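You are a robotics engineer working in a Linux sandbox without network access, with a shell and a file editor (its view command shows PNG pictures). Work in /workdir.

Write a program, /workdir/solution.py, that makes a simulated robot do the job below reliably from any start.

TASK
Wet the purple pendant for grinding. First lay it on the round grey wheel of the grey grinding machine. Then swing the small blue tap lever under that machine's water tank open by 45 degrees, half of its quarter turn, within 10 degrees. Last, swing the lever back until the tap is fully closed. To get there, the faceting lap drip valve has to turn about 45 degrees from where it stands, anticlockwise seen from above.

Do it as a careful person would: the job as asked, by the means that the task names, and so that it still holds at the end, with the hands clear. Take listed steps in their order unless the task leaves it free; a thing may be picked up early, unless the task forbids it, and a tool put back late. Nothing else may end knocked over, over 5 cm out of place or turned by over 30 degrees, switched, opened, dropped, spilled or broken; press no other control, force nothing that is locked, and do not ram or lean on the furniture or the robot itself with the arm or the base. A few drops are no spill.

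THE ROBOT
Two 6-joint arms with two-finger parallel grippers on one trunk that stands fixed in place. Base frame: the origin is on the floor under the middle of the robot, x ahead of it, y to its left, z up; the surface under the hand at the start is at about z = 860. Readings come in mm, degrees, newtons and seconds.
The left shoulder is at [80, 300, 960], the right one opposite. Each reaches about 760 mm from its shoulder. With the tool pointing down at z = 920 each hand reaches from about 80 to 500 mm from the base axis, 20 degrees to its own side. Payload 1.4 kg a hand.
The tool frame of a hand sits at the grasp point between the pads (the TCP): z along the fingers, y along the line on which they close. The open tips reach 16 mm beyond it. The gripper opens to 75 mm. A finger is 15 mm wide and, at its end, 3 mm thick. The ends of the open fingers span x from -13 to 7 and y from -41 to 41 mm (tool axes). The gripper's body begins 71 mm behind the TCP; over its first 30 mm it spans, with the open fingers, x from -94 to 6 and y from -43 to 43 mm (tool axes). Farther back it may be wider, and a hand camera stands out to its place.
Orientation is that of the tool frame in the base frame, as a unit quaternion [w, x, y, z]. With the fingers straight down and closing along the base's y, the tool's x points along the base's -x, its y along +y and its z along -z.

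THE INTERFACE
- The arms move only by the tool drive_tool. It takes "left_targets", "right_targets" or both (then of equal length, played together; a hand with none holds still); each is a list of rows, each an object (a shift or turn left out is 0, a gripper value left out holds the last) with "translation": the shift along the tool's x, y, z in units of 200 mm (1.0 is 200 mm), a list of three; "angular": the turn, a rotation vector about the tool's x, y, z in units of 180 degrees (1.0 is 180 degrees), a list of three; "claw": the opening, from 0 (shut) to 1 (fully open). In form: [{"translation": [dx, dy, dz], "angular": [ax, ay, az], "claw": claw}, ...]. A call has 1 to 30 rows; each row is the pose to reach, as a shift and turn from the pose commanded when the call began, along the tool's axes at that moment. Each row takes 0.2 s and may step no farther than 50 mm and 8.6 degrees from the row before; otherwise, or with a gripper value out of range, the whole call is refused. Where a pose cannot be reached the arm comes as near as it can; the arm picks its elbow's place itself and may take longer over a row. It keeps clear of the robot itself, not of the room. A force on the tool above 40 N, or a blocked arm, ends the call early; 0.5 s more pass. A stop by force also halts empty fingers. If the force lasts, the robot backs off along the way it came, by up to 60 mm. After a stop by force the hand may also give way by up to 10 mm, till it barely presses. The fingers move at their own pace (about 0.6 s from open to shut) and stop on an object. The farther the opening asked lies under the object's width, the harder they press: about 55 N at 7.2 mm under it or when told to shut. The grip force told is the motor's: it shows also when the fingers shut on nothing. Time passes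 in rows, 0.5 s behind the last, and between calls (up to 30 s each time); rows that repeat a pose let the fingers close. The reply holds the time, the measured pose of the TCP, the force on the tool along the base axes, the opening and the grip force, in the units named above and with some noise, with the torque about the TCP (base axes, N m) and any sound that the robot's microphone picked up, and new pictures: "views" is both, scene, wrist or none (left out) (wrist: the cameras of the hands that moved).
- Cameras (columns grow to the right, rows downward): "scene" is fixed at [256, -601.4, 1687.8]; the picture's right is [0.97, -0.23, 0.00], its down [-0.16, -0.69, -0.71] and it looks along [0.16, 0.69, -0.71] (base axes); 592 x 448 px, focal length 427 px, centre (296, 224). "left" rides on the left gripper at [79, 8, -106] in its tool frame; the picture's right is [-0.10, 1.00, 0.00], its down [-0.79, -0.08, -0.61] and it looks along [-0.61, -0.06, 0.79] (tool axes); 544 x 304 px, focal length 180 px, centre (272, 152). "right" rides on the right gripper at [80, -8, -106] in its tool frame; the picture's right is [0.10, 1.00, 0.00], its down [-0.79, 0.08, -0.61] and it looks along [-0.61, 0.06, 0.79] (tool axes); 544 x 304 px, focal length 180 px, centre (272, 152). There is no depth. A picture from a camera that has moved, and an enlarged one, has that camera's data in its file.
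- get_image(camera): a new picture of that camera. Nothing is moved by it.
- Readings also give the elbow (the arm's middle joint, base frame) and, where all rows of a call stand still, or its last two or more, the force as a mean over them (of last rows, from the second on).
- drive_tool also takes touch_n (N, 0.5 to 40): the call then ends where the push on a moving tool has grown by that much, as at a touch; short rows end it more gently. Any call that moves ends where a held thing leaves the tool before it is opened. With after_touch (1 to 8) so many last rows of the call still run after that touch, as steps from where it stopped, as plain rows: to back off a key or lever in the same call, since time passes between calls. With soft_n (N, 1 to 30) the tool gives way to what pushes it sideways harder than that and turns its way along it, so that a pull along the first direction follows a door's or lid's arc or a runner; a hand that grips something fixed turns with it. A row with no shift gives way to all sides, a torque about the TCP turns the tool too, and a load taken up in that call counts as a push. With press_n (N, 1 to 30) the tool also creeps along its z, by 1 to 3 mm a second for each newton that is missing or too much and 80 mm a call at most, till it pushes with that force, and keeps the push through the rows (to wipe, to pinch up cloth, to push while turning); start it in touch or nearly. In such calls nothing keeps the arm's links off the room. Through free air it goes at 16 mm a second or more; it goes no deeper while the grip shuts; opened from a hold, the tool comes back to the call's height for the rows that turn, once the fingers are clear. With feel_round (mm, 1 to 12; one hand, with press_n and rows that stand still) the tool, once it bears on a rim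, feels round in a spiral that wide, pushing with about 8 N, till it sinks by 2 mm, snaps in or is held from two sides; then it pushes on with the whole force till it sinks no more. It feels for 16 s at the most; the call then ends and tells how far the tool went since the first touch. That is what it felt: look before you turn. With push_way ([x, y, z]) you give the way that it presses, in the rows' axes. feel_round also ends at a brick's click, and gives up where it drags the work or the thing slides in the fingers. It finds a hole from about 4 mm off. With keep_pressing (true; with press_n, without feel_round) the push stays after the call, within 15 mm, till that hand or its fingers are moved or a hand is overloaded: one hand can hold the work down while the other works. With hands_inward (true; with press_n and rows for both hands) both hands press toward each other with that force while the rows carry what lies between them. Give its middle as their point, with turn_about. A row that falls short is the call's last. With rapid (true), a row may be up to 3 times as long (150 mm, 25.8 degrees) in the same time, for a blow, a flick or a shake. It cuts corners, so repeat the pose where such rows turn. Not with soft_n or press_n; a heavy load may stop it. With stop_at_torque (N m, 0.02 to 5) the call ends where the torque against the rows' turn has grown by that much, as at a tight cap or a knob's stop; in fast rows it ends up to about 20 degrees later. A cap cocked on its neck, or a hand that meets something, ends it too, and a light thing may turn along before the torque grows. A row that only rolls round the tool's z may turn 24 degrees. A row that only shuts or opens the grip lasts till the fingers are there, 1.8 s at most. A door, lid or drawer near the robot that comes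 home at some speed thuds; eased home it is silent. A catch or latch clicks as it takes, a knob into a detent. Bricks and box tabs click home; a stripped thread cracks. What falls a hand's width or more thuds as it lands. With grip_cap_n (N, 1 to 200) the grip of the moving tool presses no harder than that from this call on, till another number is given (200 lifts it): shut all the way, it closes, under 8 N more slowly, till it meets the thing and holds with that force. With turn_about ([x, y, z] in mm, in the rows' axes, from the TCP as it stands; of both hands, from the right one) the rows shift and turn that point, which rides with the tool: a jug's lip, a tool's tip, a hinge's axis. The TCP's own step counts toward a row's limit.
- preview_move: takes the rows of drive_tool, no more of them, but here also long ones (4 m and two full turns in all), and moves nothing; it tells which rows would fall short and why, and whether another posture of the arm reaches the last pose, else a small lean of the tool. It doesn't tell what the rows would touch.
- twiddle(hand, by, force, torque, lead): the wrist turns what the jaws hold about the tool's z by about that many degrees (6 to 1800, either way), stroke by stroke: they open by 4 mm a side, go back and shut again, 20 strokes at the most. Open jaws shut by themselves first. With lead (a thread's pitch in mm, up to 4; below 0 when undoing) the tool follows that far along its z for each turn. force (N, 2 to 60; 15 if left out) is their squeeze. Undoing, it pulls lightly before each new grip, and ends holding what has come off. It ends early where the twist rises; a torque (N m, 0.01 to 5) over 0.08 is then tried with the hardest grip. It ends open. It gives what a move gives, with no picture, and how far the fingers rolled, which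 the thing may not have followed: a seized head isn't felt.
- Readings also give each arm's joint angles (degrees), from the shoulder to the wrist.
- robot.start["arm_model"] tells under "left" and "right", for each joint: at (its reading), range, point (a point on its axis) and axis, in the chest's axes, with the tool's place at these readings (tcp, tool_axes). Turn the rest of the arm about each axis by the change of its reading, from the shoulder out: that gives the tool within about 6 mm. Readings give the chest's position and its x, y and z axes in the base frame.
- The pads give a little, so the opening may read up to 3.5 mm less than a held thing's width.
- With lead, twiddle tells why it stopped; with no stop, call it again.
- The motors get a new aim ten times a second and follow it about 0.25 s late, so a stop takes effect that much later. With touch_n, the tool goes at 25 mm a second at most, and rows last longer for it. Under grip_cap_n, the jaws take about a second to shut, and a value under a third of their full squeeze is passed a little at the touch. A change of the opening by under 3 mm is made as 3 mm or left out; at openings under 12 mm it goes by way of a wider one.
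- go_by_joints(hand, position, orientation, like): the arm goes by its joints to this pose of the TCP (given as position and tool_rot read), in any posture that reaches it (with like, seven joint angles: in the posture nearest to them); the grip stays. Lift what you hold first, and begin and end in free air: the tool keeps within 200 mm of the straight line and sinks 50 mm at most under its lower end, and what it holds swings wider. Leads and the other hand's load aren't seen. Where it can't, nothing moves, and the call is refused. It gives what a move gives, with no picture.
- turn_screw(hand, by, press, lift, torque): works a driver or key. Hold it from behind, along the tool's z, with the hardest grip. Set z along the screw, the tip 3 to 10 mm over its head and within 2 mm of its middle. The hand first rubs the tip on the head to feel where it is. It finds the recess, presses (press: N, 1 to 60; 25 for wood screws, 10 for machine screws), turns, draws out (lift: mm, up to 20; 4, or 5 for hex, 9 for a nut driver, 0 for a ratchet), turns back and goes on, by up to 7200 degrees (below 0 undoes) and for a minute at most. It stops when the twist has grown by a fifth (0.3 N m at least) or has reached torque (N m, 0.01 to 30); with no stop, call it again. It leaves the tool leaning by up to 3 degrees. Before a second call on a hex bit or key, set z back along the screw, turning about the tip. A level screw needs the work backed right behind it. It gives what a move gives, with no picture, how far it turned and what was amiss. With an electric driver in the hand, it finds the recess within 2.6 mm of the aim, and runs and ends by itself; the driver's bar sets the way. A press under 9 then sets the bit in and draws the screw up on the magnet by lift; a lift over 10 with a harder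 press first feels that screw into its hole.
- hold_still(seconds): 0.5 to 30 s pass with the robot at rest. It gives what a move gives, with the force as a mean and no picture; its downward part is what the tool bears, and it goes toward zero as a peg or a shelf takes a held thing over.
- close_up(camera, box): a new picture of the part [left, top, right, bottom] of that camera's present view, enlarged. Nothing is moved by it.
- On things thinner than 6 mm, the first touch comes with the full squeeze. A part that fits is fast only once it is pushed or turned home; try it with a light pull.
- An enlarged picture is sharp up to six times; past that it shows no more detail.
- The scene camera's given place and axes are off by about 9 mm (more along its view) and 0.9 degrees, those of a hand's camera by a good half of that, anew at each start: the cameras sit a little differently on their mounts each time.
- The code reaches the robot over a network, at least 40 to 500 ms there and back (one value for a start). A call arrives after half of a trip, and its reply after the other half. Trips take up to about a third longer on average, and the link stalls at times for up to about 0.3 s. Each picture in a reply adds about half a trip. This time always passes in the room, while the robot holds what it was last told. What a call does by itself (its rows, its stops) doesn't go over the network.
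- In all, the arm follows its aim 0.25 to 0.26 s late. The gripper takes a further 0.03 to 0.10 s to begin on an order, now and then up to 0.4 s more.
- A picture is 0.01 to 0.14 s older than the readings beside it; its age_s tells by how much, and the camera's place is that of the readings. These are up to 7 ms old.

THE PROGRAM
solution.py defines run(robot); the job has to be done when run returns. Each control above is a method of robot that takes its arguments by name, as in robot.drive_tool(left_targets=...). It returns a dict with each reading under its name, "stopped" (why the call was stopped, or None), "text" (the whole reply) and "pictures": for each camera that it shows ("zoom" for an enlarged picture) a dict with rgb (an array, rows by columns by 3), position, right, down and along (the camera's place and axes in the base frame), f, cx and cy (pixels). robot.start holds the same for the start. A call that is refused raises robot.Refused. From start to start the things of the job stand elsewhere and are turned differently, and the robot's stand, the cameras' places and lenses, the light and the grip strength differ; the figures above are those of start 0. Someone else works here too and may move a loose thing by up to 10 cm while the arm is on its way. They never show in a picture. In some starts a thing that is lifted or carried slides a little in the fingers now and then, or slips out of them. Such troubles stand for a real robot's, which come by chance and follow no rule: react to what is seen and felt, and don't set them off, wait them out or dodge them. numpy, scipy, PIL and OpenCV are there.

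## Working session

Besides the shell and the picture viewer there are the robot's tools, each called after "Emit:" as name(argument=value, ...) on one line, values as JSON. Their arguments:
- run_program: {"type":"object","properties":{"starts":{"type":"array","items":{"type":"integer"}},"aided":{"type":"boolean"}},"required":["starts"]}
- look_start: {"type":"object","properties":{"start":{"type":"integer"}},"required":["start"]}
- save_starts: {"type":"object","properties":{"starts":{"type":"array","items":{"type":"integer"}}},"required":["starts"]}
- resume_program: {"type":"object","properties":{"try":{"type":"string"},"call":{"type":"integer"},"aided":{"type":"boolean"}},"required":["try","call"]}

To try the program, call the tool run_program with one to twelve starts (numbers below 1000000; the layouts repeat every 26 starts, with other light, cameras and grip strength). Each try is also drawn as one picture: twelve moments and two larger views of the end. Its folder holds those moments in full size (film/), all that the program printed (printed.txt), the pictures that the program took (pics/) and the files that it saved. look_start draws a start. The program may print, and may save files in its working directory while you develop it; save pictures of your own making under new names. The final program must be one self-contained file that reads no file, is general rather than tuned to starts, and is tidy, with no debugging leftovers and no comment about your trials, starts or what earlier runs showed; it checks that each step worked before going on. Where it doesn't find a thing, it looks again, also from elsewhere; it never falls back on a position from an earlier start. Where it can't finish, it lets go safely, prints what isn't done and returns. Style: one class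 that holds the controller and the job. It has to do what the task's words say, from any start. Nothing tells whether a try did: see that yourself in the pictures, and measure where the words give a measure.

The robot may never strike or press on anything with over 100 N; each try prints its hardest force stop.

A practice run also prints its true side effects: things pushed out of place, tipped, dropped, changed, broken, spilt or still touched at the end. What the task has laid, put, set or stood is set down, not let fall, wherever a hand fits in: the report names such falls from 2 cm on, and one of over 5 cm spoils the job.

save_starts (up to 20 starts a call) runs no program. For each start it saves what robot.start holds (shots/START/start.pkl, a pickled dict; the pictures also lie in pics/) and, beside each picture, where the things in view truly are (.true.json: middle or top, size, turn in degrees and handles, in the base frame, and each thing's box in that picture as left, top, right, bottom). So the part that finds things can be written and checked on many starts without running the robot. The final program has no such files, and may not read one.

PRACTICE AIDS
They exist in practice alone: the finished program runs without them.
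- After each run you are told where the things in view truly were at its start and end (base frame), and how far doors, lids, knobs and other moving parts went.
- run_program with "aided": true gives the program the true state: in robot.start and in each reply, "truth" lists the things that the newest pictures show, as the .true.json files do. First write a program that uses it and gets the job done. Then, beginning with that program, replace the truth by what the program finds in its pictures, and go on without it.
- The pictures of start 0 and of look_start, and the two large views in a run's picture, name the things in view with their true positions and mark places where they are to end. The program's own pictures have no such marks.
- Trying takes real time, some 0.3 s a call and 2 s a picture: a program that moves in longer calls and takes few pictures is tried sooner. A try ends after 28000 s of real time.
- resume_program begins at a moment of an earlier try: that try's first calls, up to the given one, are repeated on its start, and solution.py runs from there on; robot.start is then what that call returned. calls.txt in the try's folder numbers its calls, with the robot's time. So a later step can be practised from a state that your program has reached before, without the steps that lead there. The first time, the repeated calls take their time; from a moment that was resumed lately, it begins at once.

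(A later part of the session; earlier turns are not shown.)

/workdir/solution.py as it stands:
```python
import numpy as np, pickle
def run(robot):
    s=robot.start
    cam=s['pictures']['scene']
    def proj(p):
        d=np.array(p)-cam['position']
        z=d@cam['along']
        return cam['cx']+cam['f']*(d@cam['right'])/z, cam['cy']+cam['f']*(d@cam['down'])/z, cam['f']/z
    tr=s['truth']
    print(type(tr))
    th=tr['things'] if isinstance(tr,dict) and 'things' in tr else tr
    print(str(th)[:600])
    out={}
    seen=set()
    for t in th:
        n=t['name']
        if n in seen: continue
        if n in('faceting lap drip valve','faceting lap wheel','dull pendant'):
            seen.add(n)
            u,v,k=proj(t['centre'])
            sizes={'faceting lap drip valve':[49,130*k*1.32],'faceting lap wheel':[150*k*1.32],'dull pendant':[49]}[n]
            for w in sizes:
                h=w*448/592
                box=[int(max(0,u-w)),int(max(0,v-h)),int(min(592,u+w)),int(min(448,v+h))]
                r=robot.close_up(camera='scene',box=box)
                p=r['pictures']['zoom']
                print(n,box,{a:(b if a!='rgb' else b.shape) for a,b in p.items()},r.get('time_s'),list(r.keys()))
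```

View /workdir/a.png

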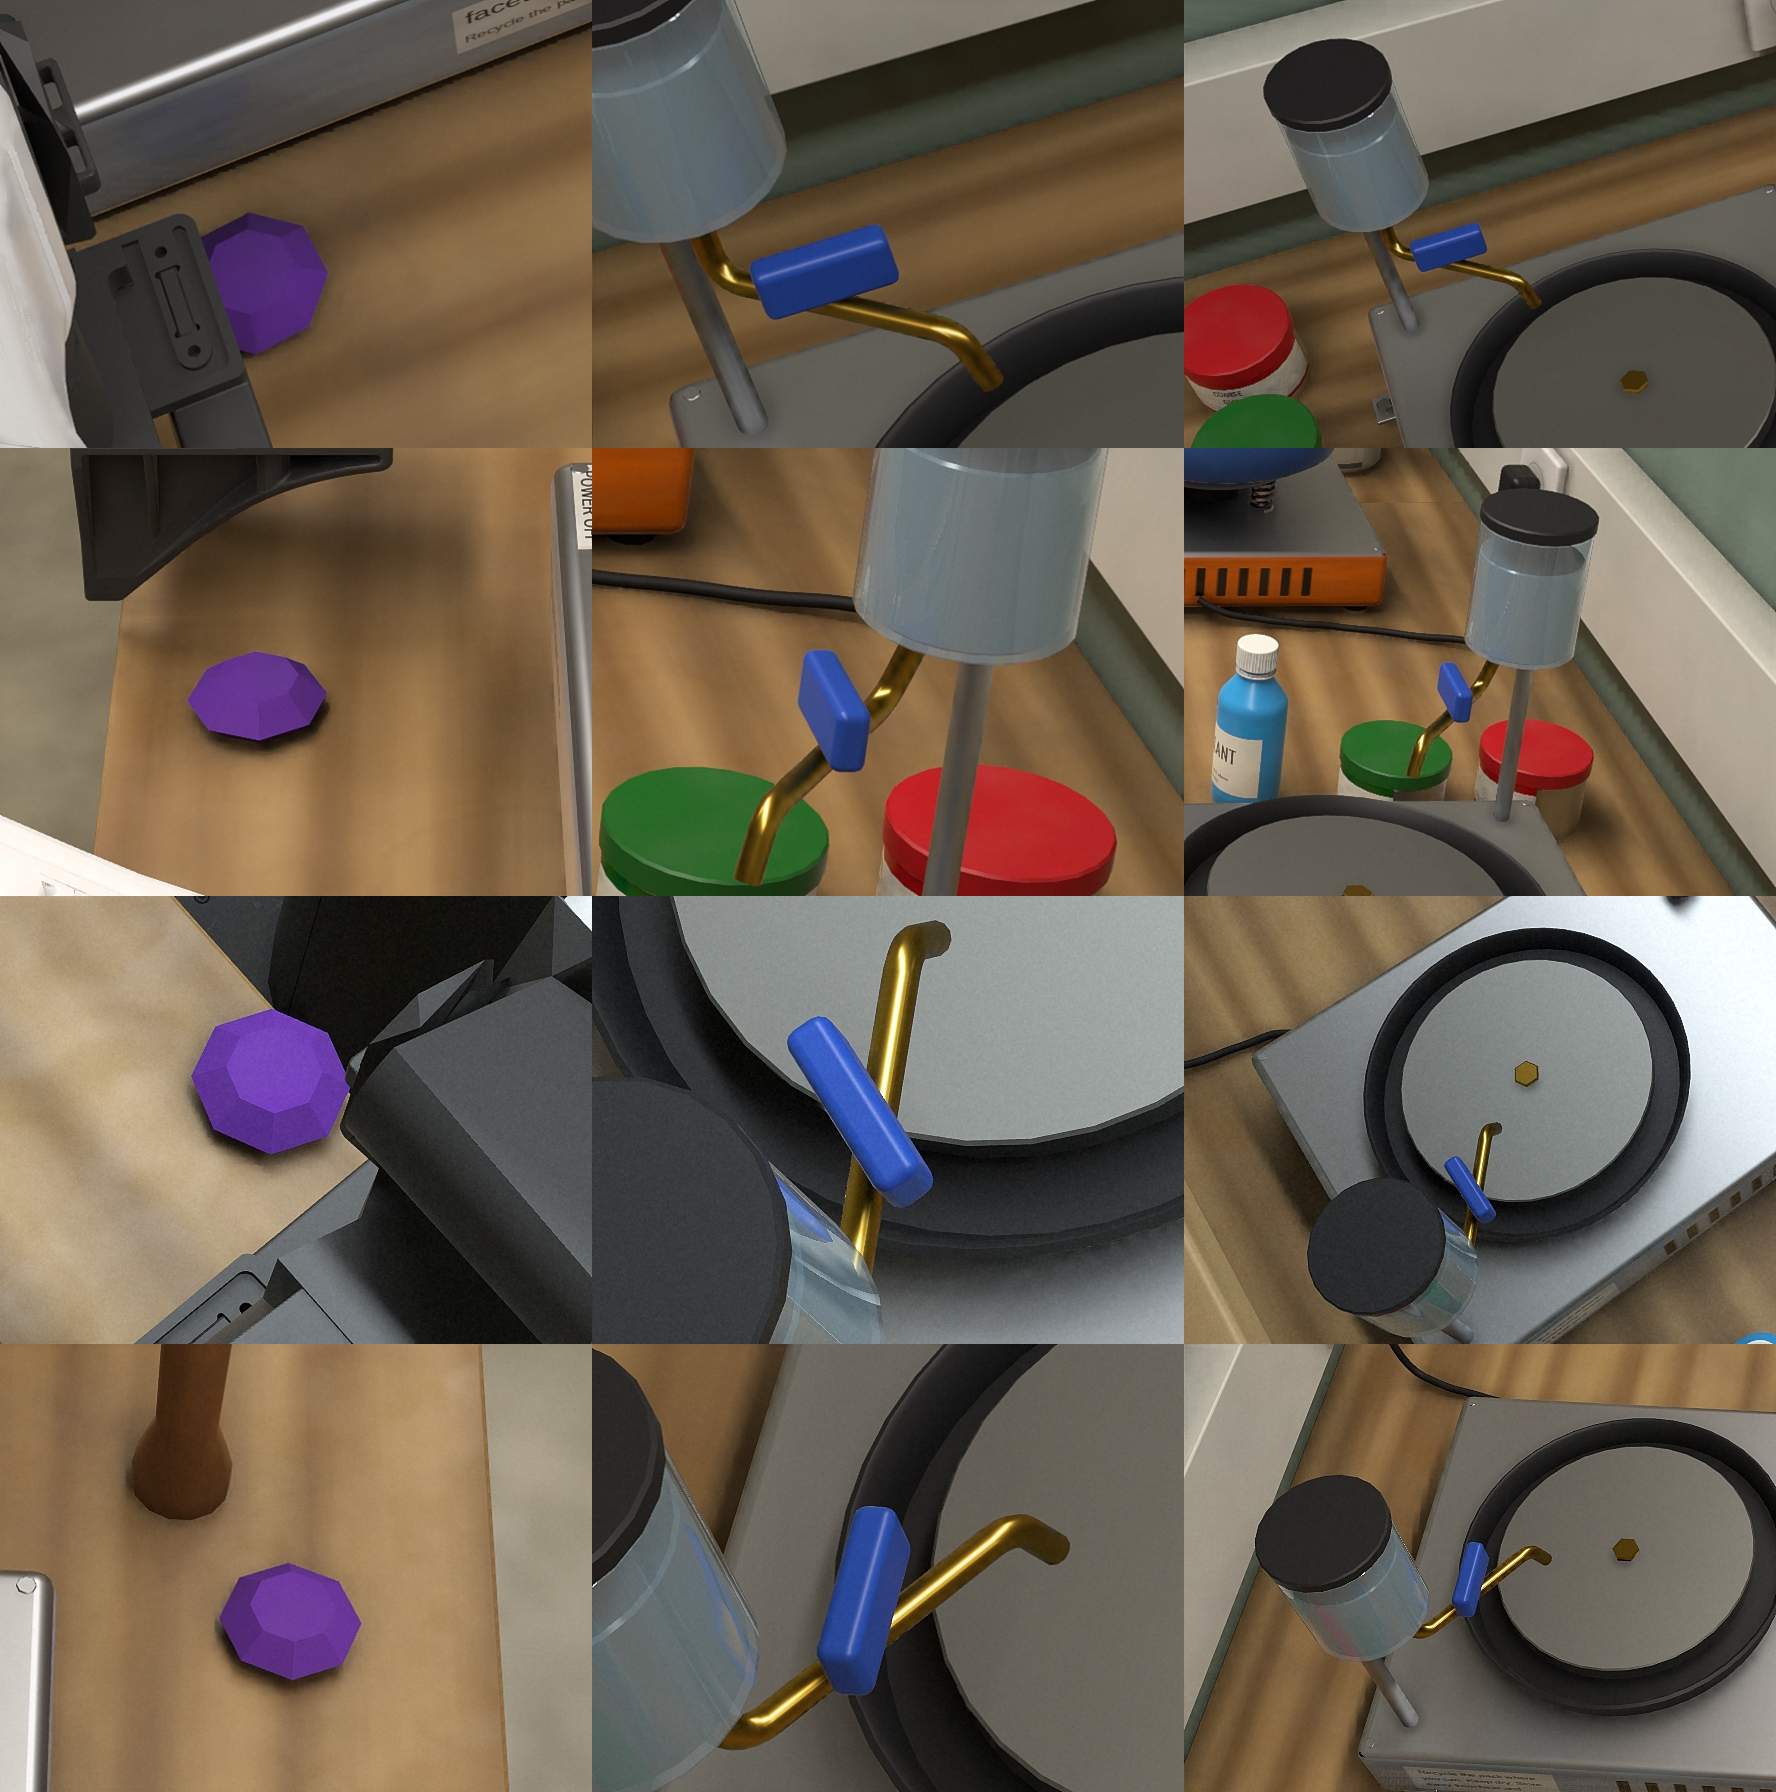

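```bash
cd /workdir; cat > geo.py <<'E'
import json,numpy as np,cv2
from scipy.optimize import least_squares
from scipy.spatial.transform import Rotation as Ro
def cam(f):
    c=json.load(open(f)); return {k:np.array(v) for k,v in c.items()}
W={4:(660,210),11:(660,110),18:(710,110),23:(660,110)}
obs={4:dict(lid=(144,80),lever=(265,247),nut=(450,380),tip=(350,302),post=(227,328)),
11:dict(lid=(355,65),lever=(271,244),tip=(228,327),post=(319,372),nut=(172,442)),
18:dict(lid=(191,343),lever=(286,292),nut=(342,177),tip=(311,232)),
23:dict(lid=(139,185),lever=(286,234),nut=(442,204),tip=(363,215),post=(227,377))}
C={s:cam(f'runs/004_start{s}/pics/004_zoom.json') for s in W}
def proj(c,p,x):
    R=Ro.from_rotvec(x[:3]).as_matrix()@np.stack([c['right'],c['down'],c['along']],1)
    d=(np.asarray(p,float)-c['position']-x[3:6])@R
    return np.stack([c['cx']+c['f']*d[...,0]/d[...,2],c['cy']+c['f']*d[...,1]/d[...,2]],-1)
def pts(x): return dict(lid=x[0:3],tip=x[3:6],post=x[6:9],nut=np.array([0,0,x[9]]),lever=np.array([65,75,1048.]))
def res(x):
    P=pts(x); r=[]
    for i,s in enumerate(W):
        e=x[10+6*i:16+6*i]
        for k,uv in obs[s].items(): r+=list(proj(C[s],P[k]+[*W[s],0],e)-uv)
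        r+=list(e[:3]/0.01)+list(e[3:]/5)
    return r
x0=np.r_[100,110,1160,30,30,1000,110,110,930,955,np.zeros(24)]
o=least_squares(res,x0); print({k:v.round(1) for k,v in pts(o.x).items()},np.abs(o.fun).max()); print(o.x[10:].reshape(4,6).round(3))
if __name__=='__main__':
  P=pts(o.x)
  ims=[]
  for i,s in enumerate(W):
    e=o.x[10+6*i:16+6*i]
    for n in (2,3,4):
        c=cam(f'runs/004_start{s}/pics/00{n}_zoom.json'); im=cv2.imread(f'runs/004_start{s}/pics/00{n}_zoom.png')
        def poly(p,col=(0,255,0)):
            cv2.polylines(im,[np.round(proj(c,np.array(p)+[*W[s],0],e)*16).astype(np.int32)],True,col,1,cv2.LINE_AA,4)
        def circ(x,y,z,r,col=(0,255,0)):
            a=np.linspace(0,6.283,60); poly(np.stack([x+r*np.cos(a),y+r*np.sin(a),z+0*a],1),col)
        circ(0,0,950,75); circ(0,0,958,95,(0,0,255)); circ(*P['lid'],32); circ(*P['lid'][:2],1060,30)
        for z in (1038,1058): poly([[65+a*5,75+b*22,z] for a,b in((1,1),(1,-1),(-1,-1),(-1,1))],(0,255,255))
        poly([[-200,-140,930],[130,-140,930],[130,140,930],[-200,140,930]],(255,0,255))
        ims.append(im)
  cv2.imwrite('a.png',np.vstack([np.hstack(ims[i*3:i*3+3]) for i in range(4)]))
E
python3 geo.py
```

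```text
{'lid': array([ 110.1,  104.5, 1148.9]), 'tip': array([  35.4,   40.1, 1013.4]), 'post': array([121.4, 114.4, 931.7]), 'nut': array([  0. ,   0. , 961.5]), 'lever': array([  65.,   75., 1048.])} 1.585405839084422
[[-1.000e-02 -1.200e-02 -1.600e-02  2.610e+00 -2.270e+00 -7.927e+00]
 [ 6.000e-03 -1.400e-02 -0.000e+00  6.562e+00 -5.521e+00  6.103e+00]
 [ 5.000e-03  3.000e-03 -2.000e-03 -9.260e-01  2.028e+00 -9.720e-01]
 [-1.100e-02  5.000e-03  9.000e-03 -4.070e+00 -7.370e-01  5.350e-01]]
```

View /workdir/a.png

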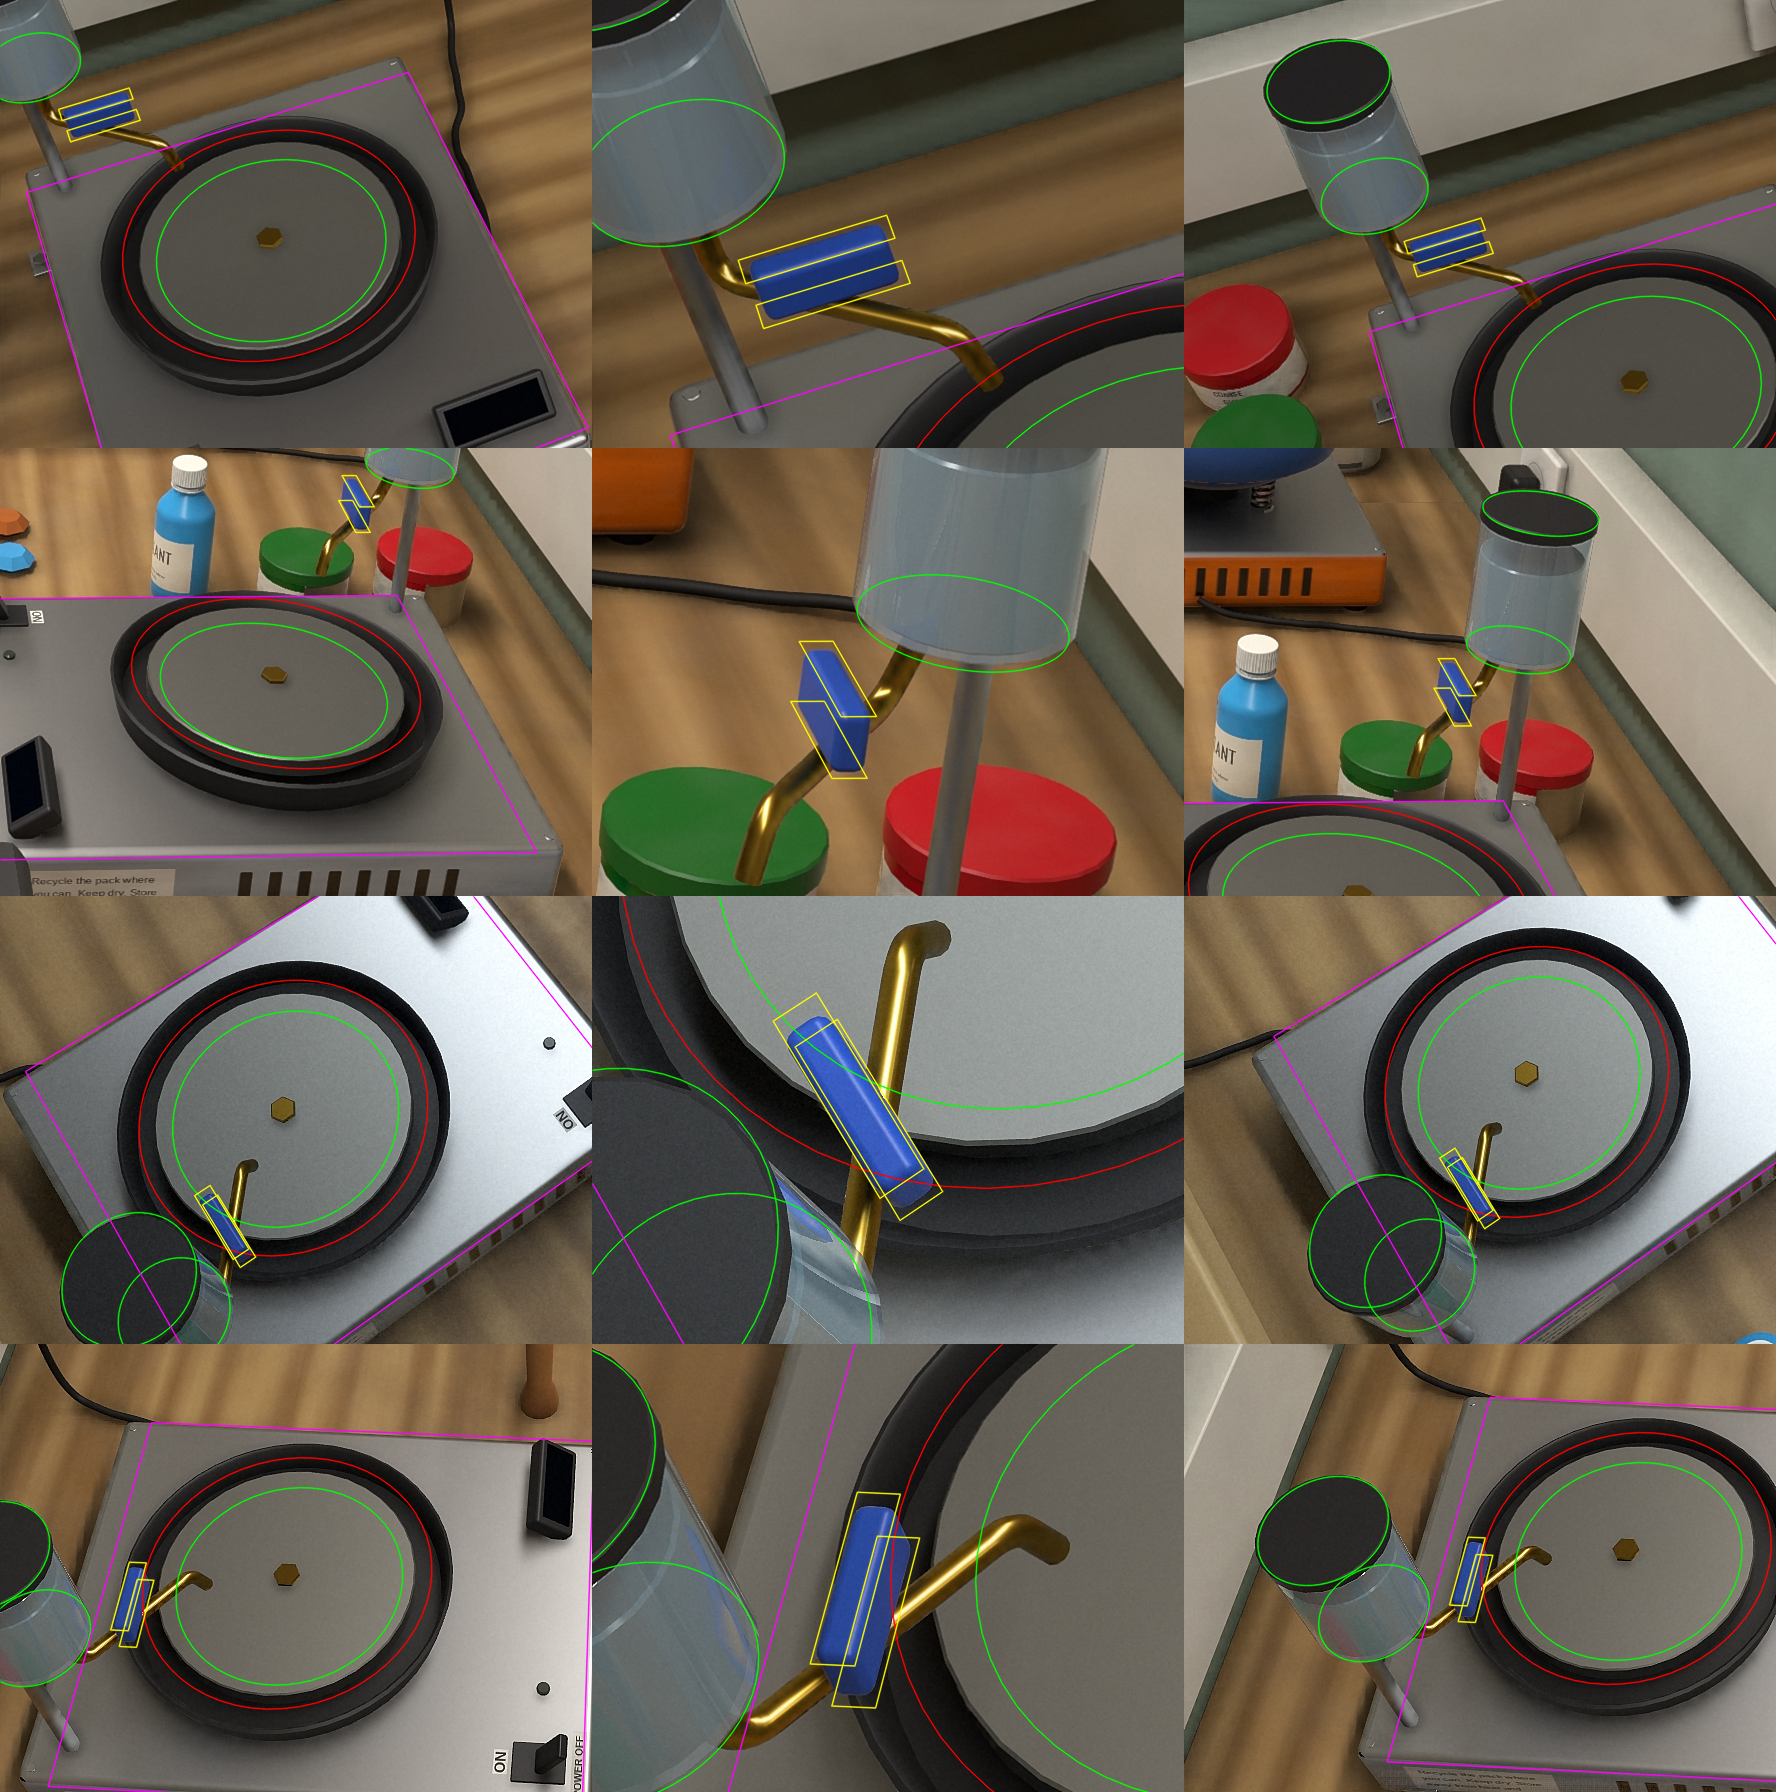

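```bash
cd /workdir; cat > kin.py <<'E'
import numpy as np,pickle
from scipy.spatial.transform import Rotation as Ro
from scipy.optimize import least_squares
J=[0,1,3,4,5,6]
class Arm:
    def __init__(s,m,chest=(0,0,960.)):
        s.at=np.array(m['at'])[J]; s.rng=np.array(m['range'])[J]; s.pt=np.array(m['point'])[J]+chest
        s.ax=np.array(m['axis'])[J]; s.ax/=np.linalg.norm(s.ax,axis=1)[:,None]
        s.tcp=np.array(m['tcp'])+chest; s.R=Ro.from_matrix(np.array(m['tool_axes']).T).as_matrix()
    def fk(s,q,full=False):
        R=np.eye(3);t=np.zeros(3);P=[];A=[]
        for i in range(6):
            P.append(R@s.pt[i]+t);A.append(R@s.ax[i])
            r=Ro.from_rotvec(s.ax[i]*np.radians(q[i]-s.at[i])).as_matrix()
            t=t+R@(s.pt[i]-r@s.pt[i]);R=R@r
        if full: return R@s.tcp+t,R@s.R,np.array(P),np.array(A)
        return R@s.tcp+t,R@s.R
    def ik(s,p,R,q0=None):
        q=np.array(s.at if q0 is None else q0,float)
        for it in range(80):
            a,B,P,A=s.fk(q,True)
            e=np.r_[p-a,200*Ro.from_matrix(R@B.T).as_rotvec()]
            if np.linalg.norm(e)<0.05: break
            Jm=np.vstack([np.cross(A,a-P).T,200*A.T])
            d=np.degrees(np.linalg.solve(Jm.T@Jm+30*np.eye(6),Jm.T@e))
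            d*=min(1,20/np.abs(d).max())
            q=np.clip(q+d,s.rng[:,0],s.rng[:,1])
        return q,np.linalg.norm(e)
def att(az,tilt,roll=0):
    R0=np.diag([-1.,1,-1])
    return Ro.from_euler('z',az,degrees=True).as_matrix()@Ro.from_euler('y',-tilt,degrees=True).as_matrix()@R0@Ro.from_euler('z',roll,degrees=True).as_matrix()
d=pickle.load(open('shots/0/start.pkl','rb'))
L=Arm(d['arm_model']['left']);Rr=Arm(d['arm_model']['right'])
E
cat > t1.py <<'E'
from kin import *
np.set_printoptions(suppress=True,precision=0,linewidth=150)
print('place')
for w,yaw in [((660,10),0),((710,110),0),((660,110),0),((660,210),0),((672,474),45),((601,544),45)]:
  for nm,A,sy in(('L',L,300),('R',Rr,-300)):
    if nm=='R' and w[1]>50: continue
    az=np.degrees(np.arctan2(w[1]-sy,w[0]-60))
    for off in (0,32,50):
        p=np.array([w[0]-off*np.cos(np.radians(az)),w[1]-off*np.sin(np.radians(az)),975])
        o=[]
        for t in range(20,75,5):
            q,e=A.ik(p,att(az,t))
            if e<1: o.append((t,int(q[2])))
        print(w,nm,round(az),off,o[:4])
print('pick')
for p in [(381,86),(494,223),(362,-18),(415,227),(332,-158),(336,-204),(357,211),(362,289),(484,293),(403,-149),(376,-58),(336,115)]:
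  for nm,A,sy in(('L',L,300),('R',Rr,-300)):
    az=np.degrees(np.arctan2(p[1]-sy,p[0]-60))
    o=[t for t in range(0,75,5) if A.ik(np.array([*p,876.]),att(az,t))[1]<1]
    print(p,nm,round(az),o[:1],o[-1:])
print('lever')
for w,yaw in [((725,85),0),((775,185),0),((725,185),0),((725,285),0),((665,573),45),((594,643),45)]:
  for t in (45,55,65,75,85):
   for roll in (0,90,-90):
    o=[az-yaw for az in range(yaw-80,yaw+60,5) if L.ik(np.array([*w,1048.]),att(az,t,roll),[0,60,40,0,90,0])[1]<1]
    print(w,t,roll,o[:1],o[-1:],end=' | ')
   print()
E
python3 t1.py
```

```text
place
(660, 10) L -26 0 [(55, 29), (60, 49), (65, 60), (70, 69)]
(660, 10) L -26 32 [(50, 41), (55, 56), (60, 66), (65, 75)]
(660, 10) L -26 50 [(45, 36), (50, 53), (55, 65), (60, 74)]
(660, 10) R 27 0 [(60, 42), (65, 55), (70, 64)]
(660, 10) R 27 32 [(50, 31), (55, 50), (60, 62), (65, 71)]
(660, 10) R 27 50 [(45, 24), (50, 48), (55, 60), (60, 70)]
(710, 110) L -16 0 [(60, 40), (65, 54), (70, 63)]
(710, 110) L -16 32 [(50, 29), (55, 49), (60, 61), (65, 70)]
(710, 110) L -16 50 [(45, 18), (50, 46), (55, 59), (60, 69)]
(660, 110) L -18 0 [(50, 45), (55, 58), (60, 69), (65, 77)]
(660, 110) L -18 32 [(40, 31), (45, 51), (50, 63), (55, 73)]
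(660, 110) L -18 50 [(35, 20), (40, 47), (45, 61), (50, 71)]
(660, 210) L -9 0 [(45, 44), (50, 59), (55, 69), (60, 78)]
(660, 210) L -9 32 [(35, 29), (40, 50), (45, 63), (50, 73)]
(660, 210) L -9 50 [(30, 13), (35, 46), (40, 60), (45, 71)]
(672, 474) L 16 0 [(50, 39), (55, 55), (60, 65), (65, 74)]
(672, 474) L 16 32 [(40, 13), (45, 46), (50, 60), (55, 70)]
(672, 474) L 16 50 [(40, 42), (45, 57), (50, 68), (55, 77)]
(601, 544) L 24 0 [(40, 35), (45, 53), (50, 65), (55, 75)]
(601, 544) L 24 32 [(35, 42), (40, 57), (45, 69), (50, 78)]
(601, 544) L 24 50 [(30, 37), (35, 54), (40, 66), (45, 76)]
pick
(381, 86) L -34 [0] [70]
(381, 86) R 50 [10] [70]
(494, 223) L -10 [0] [70]
(494, 223) R 50 [50] [70]
(362, -18) L -46 [0] [70]
(362, -18) R 43 [0] [70]
(415, 227) L -12 [0] [70]
(415, 227) R 56 [40] [70]
(332, -158) L -59 [20] [70]
(332, -158) R 28 [0] [70]
(336, -204) L -61 [25] [70]
(336, -204) R 19 [0] [65]
(357, 211) L -17 [0] [70]
(357, 211) R 60 [30] [70]
(362, 289) L -2 [0] [65]
(362, 289) R 63 [45] [70]
(484, 293) L -1 [0] [70]
(484, 293) R 54 [65] [70]
(403, -149) L -53 [25] [70]
(403, -149) R 24 [0] [70]
(376, -58) L -49 [5] [70]
(376, -58) R 37 [0] [70]
(336, 115) L -34 [0] [70]
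(336, 115) R 56 [10] [70]
lever
(725, 85) 45 0 [] [] | (725, 85) 45 90 [] [] | (725, 85) 45 -90 [] [] | 
(725, 85) 55 0 [] [] | (725, 85) 55 90 [] [] | (725, 85) 55 -90 [] [] | 
(725, 85) 65 0 [] [] | (725, 85) 65 90 [-55] [-5] | (725, 85) 65 -90 [-30] [20] | 
(725, 85) 75 0 [-40] [5] | (725, 85) 75 90 [-65] [5] | (725, 85) 75 -90 [-35] [30] | 
(725, 85) 85 0 [-55] [20] | (725, 85) 85 90 [-75] [15] | (725, 85) 85 -90 [-50] [40] | 
(775, 185) 45 0 [] [] | (775, 185) 45 90 [] [] | (775, 185) 45 -90 [] [] | 
(775, 185) 55 0 [] [] | (775, 185) 55 90 [] [] | (775, 185) 55 -90 [] [] | 
(775, 185) 65 0 [] [] | (775, 185) 65 90 [-25] [-20] | (775, 185) 65 -90 [5] [5] | 
(775, 185) 75 0 [] [] | (775, 185) 75 90 [-50] [5] | (775, 185) 75 -90 [-15] [30] | 
(775, 185) 85 0 [-35] [15] | (775, 185) 85 90 [-60] [10] | (775, 185) 85 -90 [-25] [40] | 
(725, 185) 45 0 [] [] | (725, 185) 45 90 [] [] | (725, 185) 45 -90 [] [] | 
(725, 185) 55 0 [] [] | (725, 185) 55 90 [-40] [-5] | (725, 185) 55 -90 [-5] [20] | 
(725, 185) 65 0 [-25] [5] | (725, 185) 65 90 [-50] [10] | (725, 185) 65 -90 [-25] [30] | 
(725, 185) 75 0 [-45] [25] | (725, 185) 75 90 [-60] [20] | (725, 185) 75 -90 [-35] [40] | 
(725, 185) 85 0 [-60] [40] | (725, 185) 85 90 [-75] [30] | (725, 185) 85 -90 [-50] [55] | 
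(725, 285) 45 0 [] [] | (725, 285) 45 90 [] [] | (725, 285) 45 -90 [] [] | 
(725, 285) 55 0 [] [] | (725, 285) 55 90 [-35] [5] | (725, 285) 55 -90 [-10] [35] | 
(725, 285) 65 0 [-25] [20] | (725, 285) 65 90 [-45] [25] | (725, 285) 65 -90 [-25] [40] | 
(725, 285) 75 0 [-40] [40] | (725, 285) 75 90 [-50] [35] | (725, 285) 75 -90 [-35] [50] | 
(725, 285) 85 0 [-50] [50] | (725, 285) 85 90 [-65] [40] | (725, 285) 85 -90 [-45] [55] | 
(665, 573) 45 0 [] [] | (665, 573) 45 90 [] [] | (665, 573) 45 -90 [] [] | 
(665, 573) 55 0 [] [] | (665, 573) 55 90 [-55] [-10] | (665, 573) 55 -90 [-30] [15] | 
(665, 573) 65 0 [-45] [0] | (665, 573) 65 90 [-60] [0] | (665, 573) 65 -90 [-45] [20] | 
(665, 573) 75 0 [-60] [20] | (665, 573) 75 90 [-70] [10] | (665, 573) 75 -90 [-55] [30] | 
(665, 573) 85 0 [-70] [30] | (665, 573) 85 90 [-80] [20] | (665, 573) 85 -90 [-65] [45] | 
(594, 643) 45 0 [] [] | (594, 643) 45 90 [-40] [-15] | (594, 643) 45 -90 [-10] [20] | 
(594, 643) 55 0 [-20] [-5] | (594, 643) 55 90 [-45] [10] | (594, 643) 55 -90 [-35] [25] | 
(594, 643) 65 0 [-50] [25] | (594, 643) 65 90 [-55] [25] | (594, 643) 65 -90 [-45] [30] | 
(594, 643) 75 0 [-60] [35] | (594, 643) 75 90 [-65] [30] | (594, 643) 75 -90 [-55] [40] | 
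(594, 643) 85 0 [-70] [50] | (594, 643) 85 90 [-75] [40] | (594, 643) 85 -90 [-65] [50] | 
```

```bash
cd /workdir; cat > ex.py <<'E'
import numpy as np, pickle
from scipy.spatial.transform import Rotation as Ro
np.set_printoptions(suppress=True,precision=1,linewidth=150)
def att(az,tilt,roll=0):
    R0=np.diag([-1.,1,-1])
    return Ro.from_euler('z',az,degrees=True).as_matrix()@Ro.from_euler('y',-tilt,degrees=True).as_matrix()@R0@Ro.from_euler('z',roll,degrees=True).as_matrix()
class X:
    def __init__(s,robot):
        s.r=robot; s.last=robot.start; s.cmd={h:s.pose(h) for h in('left','right')}; s.log=[]; s.scene=robot.start['pictures']['scene']
        s.truth={}
        for t in robot.start['truth']: s.truth.setdefault(t['name'],t)
    def pose(s,h):
        q=s.last[h+'_tool_rot']; return np.array(s.last[h+'_position']),Ro.from_quat([*q[1:],q[0]]).as_matrix()
    def go(s,h,p=None,R=None,claw=None,step=25,hold=1,**kw):
        p0,R0=s.cmd[h]; p=p0 if p is None else np.array(p,float); R=R0 if R is None else R
        d=R0.T@(p-p0); w=Ro.from_matrix(R0.T@R).as_rotvec(degrees=True)
        n=int(max(1,np.ceil(np.linalg.norm(d)/step),np.ceil(np.linalg.norm(w)/7)))
        rows=[dict(translation=list(d*min(k,n)/n/200),angular=list(w*min(k,n)/n/180)) for k in range(1,n+1+hold)]
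        if claw is not None:
            for r in rows: r['claw']=claw
        s.last=s.r.drive_tool(**{h+'_targets':rows},**kw); s.cmd[h]=(p,R)
        a,B=s.pose(h)
        print('go',p,'err',a-p,Ro.from_matrix(B@R.T).as_rotvec(degrees=True),'F',s.last[h+'_force'],'gap',s.last[h+'_finger_gap'],s.last[h+'_grip_force'],s.last['stopped'],s.last['time_s'],[k for k in s.last if not k.startswith(('left','right','chest')) and k not in('stopped','text','time_s','truth','pictures')])
    def shot(s,tag,cam,box=None):
        r=s.r.get_image(camera=cam) if box is None else s.r.close_up(camera=cam,box=[int(b) for b in box])
        p=list(r['pictures'].values())[0]
        s.log.append(dict(tag=tag,cam=cam,pic=p,truth=r.get('truth'),state={k:v for k,v in s.last.items() if k not in('pictures','truth','arm_model')}))
        return p,r
    def zoom(s,tag,cam,c,P,size):
        d=np.array(P)-c['position']; z=d@c['along']; u=c['cx']+c['f']*(d@c['right'])/z; v=c['cy']+c['f']*(d@c['down'])/z
        H,W=c['rgb'].shape[:2]; w=min(W/2,max(size*c['f']/z,W/12)); h=w*H/W
        u=np.clip(u,w,W-w); v=np.clip(v,h,H-h)
        return s.shot(tag,cam,[u-w,v-h,u+w,v+h])
    def save(s): pickle.dump(s.log,open('log.pkl','wb'))
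E
cat ex.py - > solution.py <<'E'
def run(robot):
    x=X(robot); h='left'
    P=np.array(x.truth['dull pendant']['centre']); V=np.array(x.truth['faceting lap drip valve']['pivot'])+[0,0,8]
    p,R=x.cmd[h]
    x.go(h,p+[0,0,150]); print(x.last['text'])
    az=np.degrees(np.arctan2(P[1]-300,P[0]-60))
    x.go(h,[400,200,1050],att(0,45))
    x.zoom('hand','scene',x.scene,[330,200,1100],190)
    c,_=x.shot('open',h); x.shot('openz',h,[182,100,362,200])
    x.go(h,claw=0,hold=4); x.shot('shut',h); x.shot('shutz',h,[226,110,318,162])
    x.zoom('hand','scene',x.scene,[330,200,1100],190)
    x.go(h,claw=0.5,hold=4);x.shot('halfz',h,[182,100,362,200])
    x.go(h,P+[0,0,120],att(az,45),claw=1)
    for dz in (80,40):
        x.go(h,P+[0,0,dz]); c,_=x.shot('pend',h); x.zoom('pendz',h,c,P,60)
    x.zoom('hand','scene',x.scene,P+[-50,30,80],190)
    x.go(h,P+[0,0,200])
    R=att(-20,75,90)
    x.go(h,V+[-150,30,50],R,claw=0)
    for d in ([-70,0,40],[-45,-14,5]):
        x.go(h,V+d); c,_=x.shot('lev',h); x.zoom('levz',h,c,V,60)
    x.zoom('hand','scene',x.scene,V+[-100,0,0],190)
    x.save()
E
```

```text
(no output)
```

Emit:
run_program(starts=[20], aided=true)

```text
start 20: the program ran to its end; ended at 34 s after 28 calls; force stops 0; side effects: none; picture: runs/005_start20/film.png
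truly, at the start (base frame, mm): dull pendant middle [383.0, 77.0, 867.0], turned -120.0 degrees; faceting lap wheel middle [660.0, 160.0, 947.0], turned to 0.0 degrees (shut 0.0, open 360.0); faceting lap drip valve middle [725.0, 235.0, 1045.0], turned to 0.0 degrees (shut 0.0, open 90.0); dull pendant middle [410.0, 372.0, 867.0], turned 90.0 degrees; bead drill power switch middle [488.0, -420.0, 926.0], turned to -28.0 degrees (shut -28.0, open 28.0); faceting lap power switch middle [478.0, 270.0, 946.0], turned to -28.0 degrees (shut -28.0, open 28.0); dull pendant middle [505.0, 372.0, 867.0], turned 90.0 degrees; dop stick middle [410.0, -65.0, 918.0], turned 90.0 degrees; dull pendant middle [505.0, 432.0, 867.0], turned 90.0 degrees; dop stick middle [505.0, -65.0, 918.0], turned 90.0 degrees; machine bench second drawer middle [457.0, 100.0, 755.0], slid to 0.0 (shut 0.0, open 320.0); drill bits tin middle [742.0, -305.0, 887.0], turned -78.0 degrees; coolant bottle middle [644.0, 405.0, 921.0], turned -90.0 degrees; coolant cap middle [644.0, 405.0, 978.0], turned -90.0 degrees; fine grit tin middle [742.0, 385.0, 887.0], turned -112.0 degrees
truly, at the end (base frame, mm): dull pendant middle [383.0, 77.0, 867.0], turned -120.0 degrees; faceting lap wheel middle [660.0, 160.0, 947.0], turned to 0.0 degrees (shut 0.0, open 360.0); faceting lap drip valve middle [725.0, 235.0, 1045.0], turned to 0.0 degrees (shut 0.0, open 90.0); bead drill power switch middle [488.0, -420.0, 926.0], turned to -28.0 degrees (shut -28.0, open 28.0); coolant cap middle [644.0, 405.0, 978.0], turned -90.0 degrees; faceting lap power switch middle [478.0, 270.0, 946.0], turned to -28.0 degrees (shut -28.0, open 28.0); coolant bottle middle [644.0, 405.0, 921.0], turned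 -90.0 degrees; dop stick middle [410.0, -65.0, 918.0], turned 90.0 degrees; fine grit tin middle [742.0, 385.0, 887.0], turned -112.0 degrees; dop stick middle [505.0, -65.0, 918.0], turned 90.0 degrees; dull pendant middle [505.0, 372.0, 867.0], turned 90.0 degrees; coarse grit tin middle [840.0, 385.0, 887.0], turned -112.0 degrees; dull pendant middle [505.0, 432.0, 867.0], turned 90.0 degrees; faceting lap cord middle [800.0, -18.0, 883.0]; dull pendant middle [410.0, 372.0, 867.0], turned 90.0 degrees; faceting lap plug middle [898.0, -40.0, 1000.0], turned -90.0 degrees
truly, parts that move: faceting lap wheel turns from 0 (shut) to 360 (open) degrees: 0 at the start, 0 to 0 on the way, 0 at the end; faceting lap drip valve turns from 0 (shut) to 90 (open) degrees: 0 at the start, 0 to 0 on the way, 0 at the end; bead drill power switch turns from -28 (shut) to 28 (open) degrees: -28 at the start, -28 to -28 on the way, -28 at the end; faceting lap power switch turns from -28 (shut) to 28 (open) degrees: -28 at the start, -28 to -28 on the way, -28 at the end; machine bench second drawer slides from 0 (shut) to 320 (open) mm: 0 at the start, 0 to 0 on the way, 0 at the end
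go [ 303.3  299.8 1040.7] err [-0.3  0.8 -9.4] [0.  0.  0.1] F [-3.8, -0.4, -3.4] gap 75.1 0.1 None 2.0 []
time_s: 2.0
left_position: [303.0, 300.6, 1031.3]
left_tool_rot: [-0.004, 0.0, 1.0, -0.004]
left_force: [-3.8, -0.4, -3.4]
left_wrist_torque: [-0.02, -0.05, 0.0]
left_finger_gap: 75.1
left_grip_force: 0.1
left_joint angles: [-0.4, 4.7, 0.0, 88.1, 87.7, 89.6, -0.4]
left_elbow: [102.1, 300.0, 1223.2]
left hand out of reach, approached as far as the arm can: row 6 (row 6: joint 4 at its end (1 is at the shoulder); short by 8.0 mm and 0.0 degrees)
right_position: [399.8, -303.4, 885.7]
right_tool_rot: [0.006, 0.001, 1.0, -0.004]
right_force: [0.7, -0.1, -0.3]
right_wrist_torque: [-0.02, 0.0, 0.0]
right_finger_gap: 75.1
right_grip_force: 0.1
right_joint angles: [-0.4, 26.6, 0.0, 93.1, 59.5, 90.4, -0.3]
right_elbow: [198.0, -300.9, 1196.0]
left joints allow a turn about the tool's z of: [110.0, -110.0]
chest position: [-0.0, 0.2, 959.9]
chest axes: [[1.0, 0.0, 0.0], [0.0, 1.0, 0.0], [0.0, 0.0, 1.0]]
go [ 400.  200. 1050.] err [ 2.6 -0.8 -7.8] [ 0.1  0.3 -0.5] F [1.6, 0.3, 1.2] gap 75.1 0.0 None 4.5 []
go [ 400.  200. 1050.] err [ 2.5 -0.6 -8.7] [ 0.1  0.1 -0.3] F [2.2, -1.1, 2.3] gap 0.0 36.6 None 8.7 []
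go [ 400.  200. 1050.] err [ 2.  -0.5 -8.9] [ 0.2  0.2 -0.3] F [0.2, 0.1, -1.0] gap 38.0 0.0 None 12.5 []
go [383.  77. 987.] err [-0.1  0.7 -3. ] [-0.  -0.4  0.7] F [-0.4, 1.2, 1.5] gap 75.1 0.0 None 15.3 []
go [383.  77. 947.] err [ 2.1 -0.6 -4.2] [-0.1 -0.6  0.7] F [-0.1, -0.4, 1.9] gap 75.1 0.1 None 16.9 []
go [383.  77. 907.] err [ 1.3 -0.8 -4.1] [-0.  -0.5  0.6] F [-0.1, 0.0, 2.0] gap 75.1 0.0 None 19.5 []
go [ 383.   77. 1067.] err [-1.4 -1.1 -7. ] [-0.1 -0.3 -0. ] F [-1.9, 1.4, -2.2] gap 75.1 0.1 None 23.6 []
go [ 575.  265. 1098.] err [-2.6 -0.8 -2.6] [-0.2 -0.4  0.2] F [-3.2, -0.8, 0.2] gap 0.0 38.0 None 27.3 []
go [ 655.  235. 1088.] err [-3.  -0.1 -3.7] [ 0.3 -0.4 -0.4] F [-5.3, 2.2, 0.6] gap 0.0 37.8 None 29.2 []
go [ 680.  221. 1053.] err [-3.7  0.5 -7.3] [ 0.5  0.3 -0.3] F [-3.9, 1.4, 0.4] gap 0.0 38.1 None 31.8 []
```

```bash
cd /workdir; cat > showlog.py <<'E'
import sys,pickle,numpy as np
from PIL import Image,ImageDraw
L=pickle.load(open(sys.argv[1]+'/log.pkl','rb'))
sel=eval(sys.argv[2]) if len(sys.argv)>2 else range(len(L))
n=int(sys.argv[3]) if len(sys.argv)>3 else 3
ims=[]
for i in sel:
    im=Image.fromarray(L[i]['pic']['rgb']); ImageDraw.Draw(im).text((3,3),f"{i} {L[i]['tag']}",fill=(255,255,0)); ims.append(im)
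w=max(i.width for i in ims); h=max(i.height for i in ims)
im=Image.new('RGB',(w*n,h*((len(ims)+n-1)//n)))
for k,i in enumerate(ims): im.paste(i,(w*(k%n),h*(k//n)))
im.save('a.png' if len(sys.argv)<5 else sys.argv[4]); print([(i,l['tag']) for i,l in enumerate(L)])
E
python3 showlog.py runs/005_start20 "[0,10,15]"; python3 showlog.py runs/005_start20 "[1,2,3,4,6,7,8,9,11,12,13,14]" 3 b.png
```

```text
[(0, 'hand'), (1, 'open'), (2, 'openz'), (3, 'shut'), (4, 'shutz'), (5, 'hand'), (6, 'halfz'), (7, 'pend'), (8, 'pendz'), (9, 'pend'), (10, 'pendz'), (11, 'hand'), (12, 'lev'), (13, 'levz'), (14, 'lev'), (15, 'levz'), (16, 'hand')]
[(0, 'hand'), (1, 'open'), (2, 'openz'), (3, 'shut'), (4, 'shutz'), (5, 'hand'), (6, 'halfz'), (7, 'pend'), (8, 'pendz'), (9, 'pend'), (10, 'pendz'), (11, 'hand'), (12, 'lev'), (13, 'levz'), (14, 'lev'), (15, 'levz'), (16, 'hand')]
```

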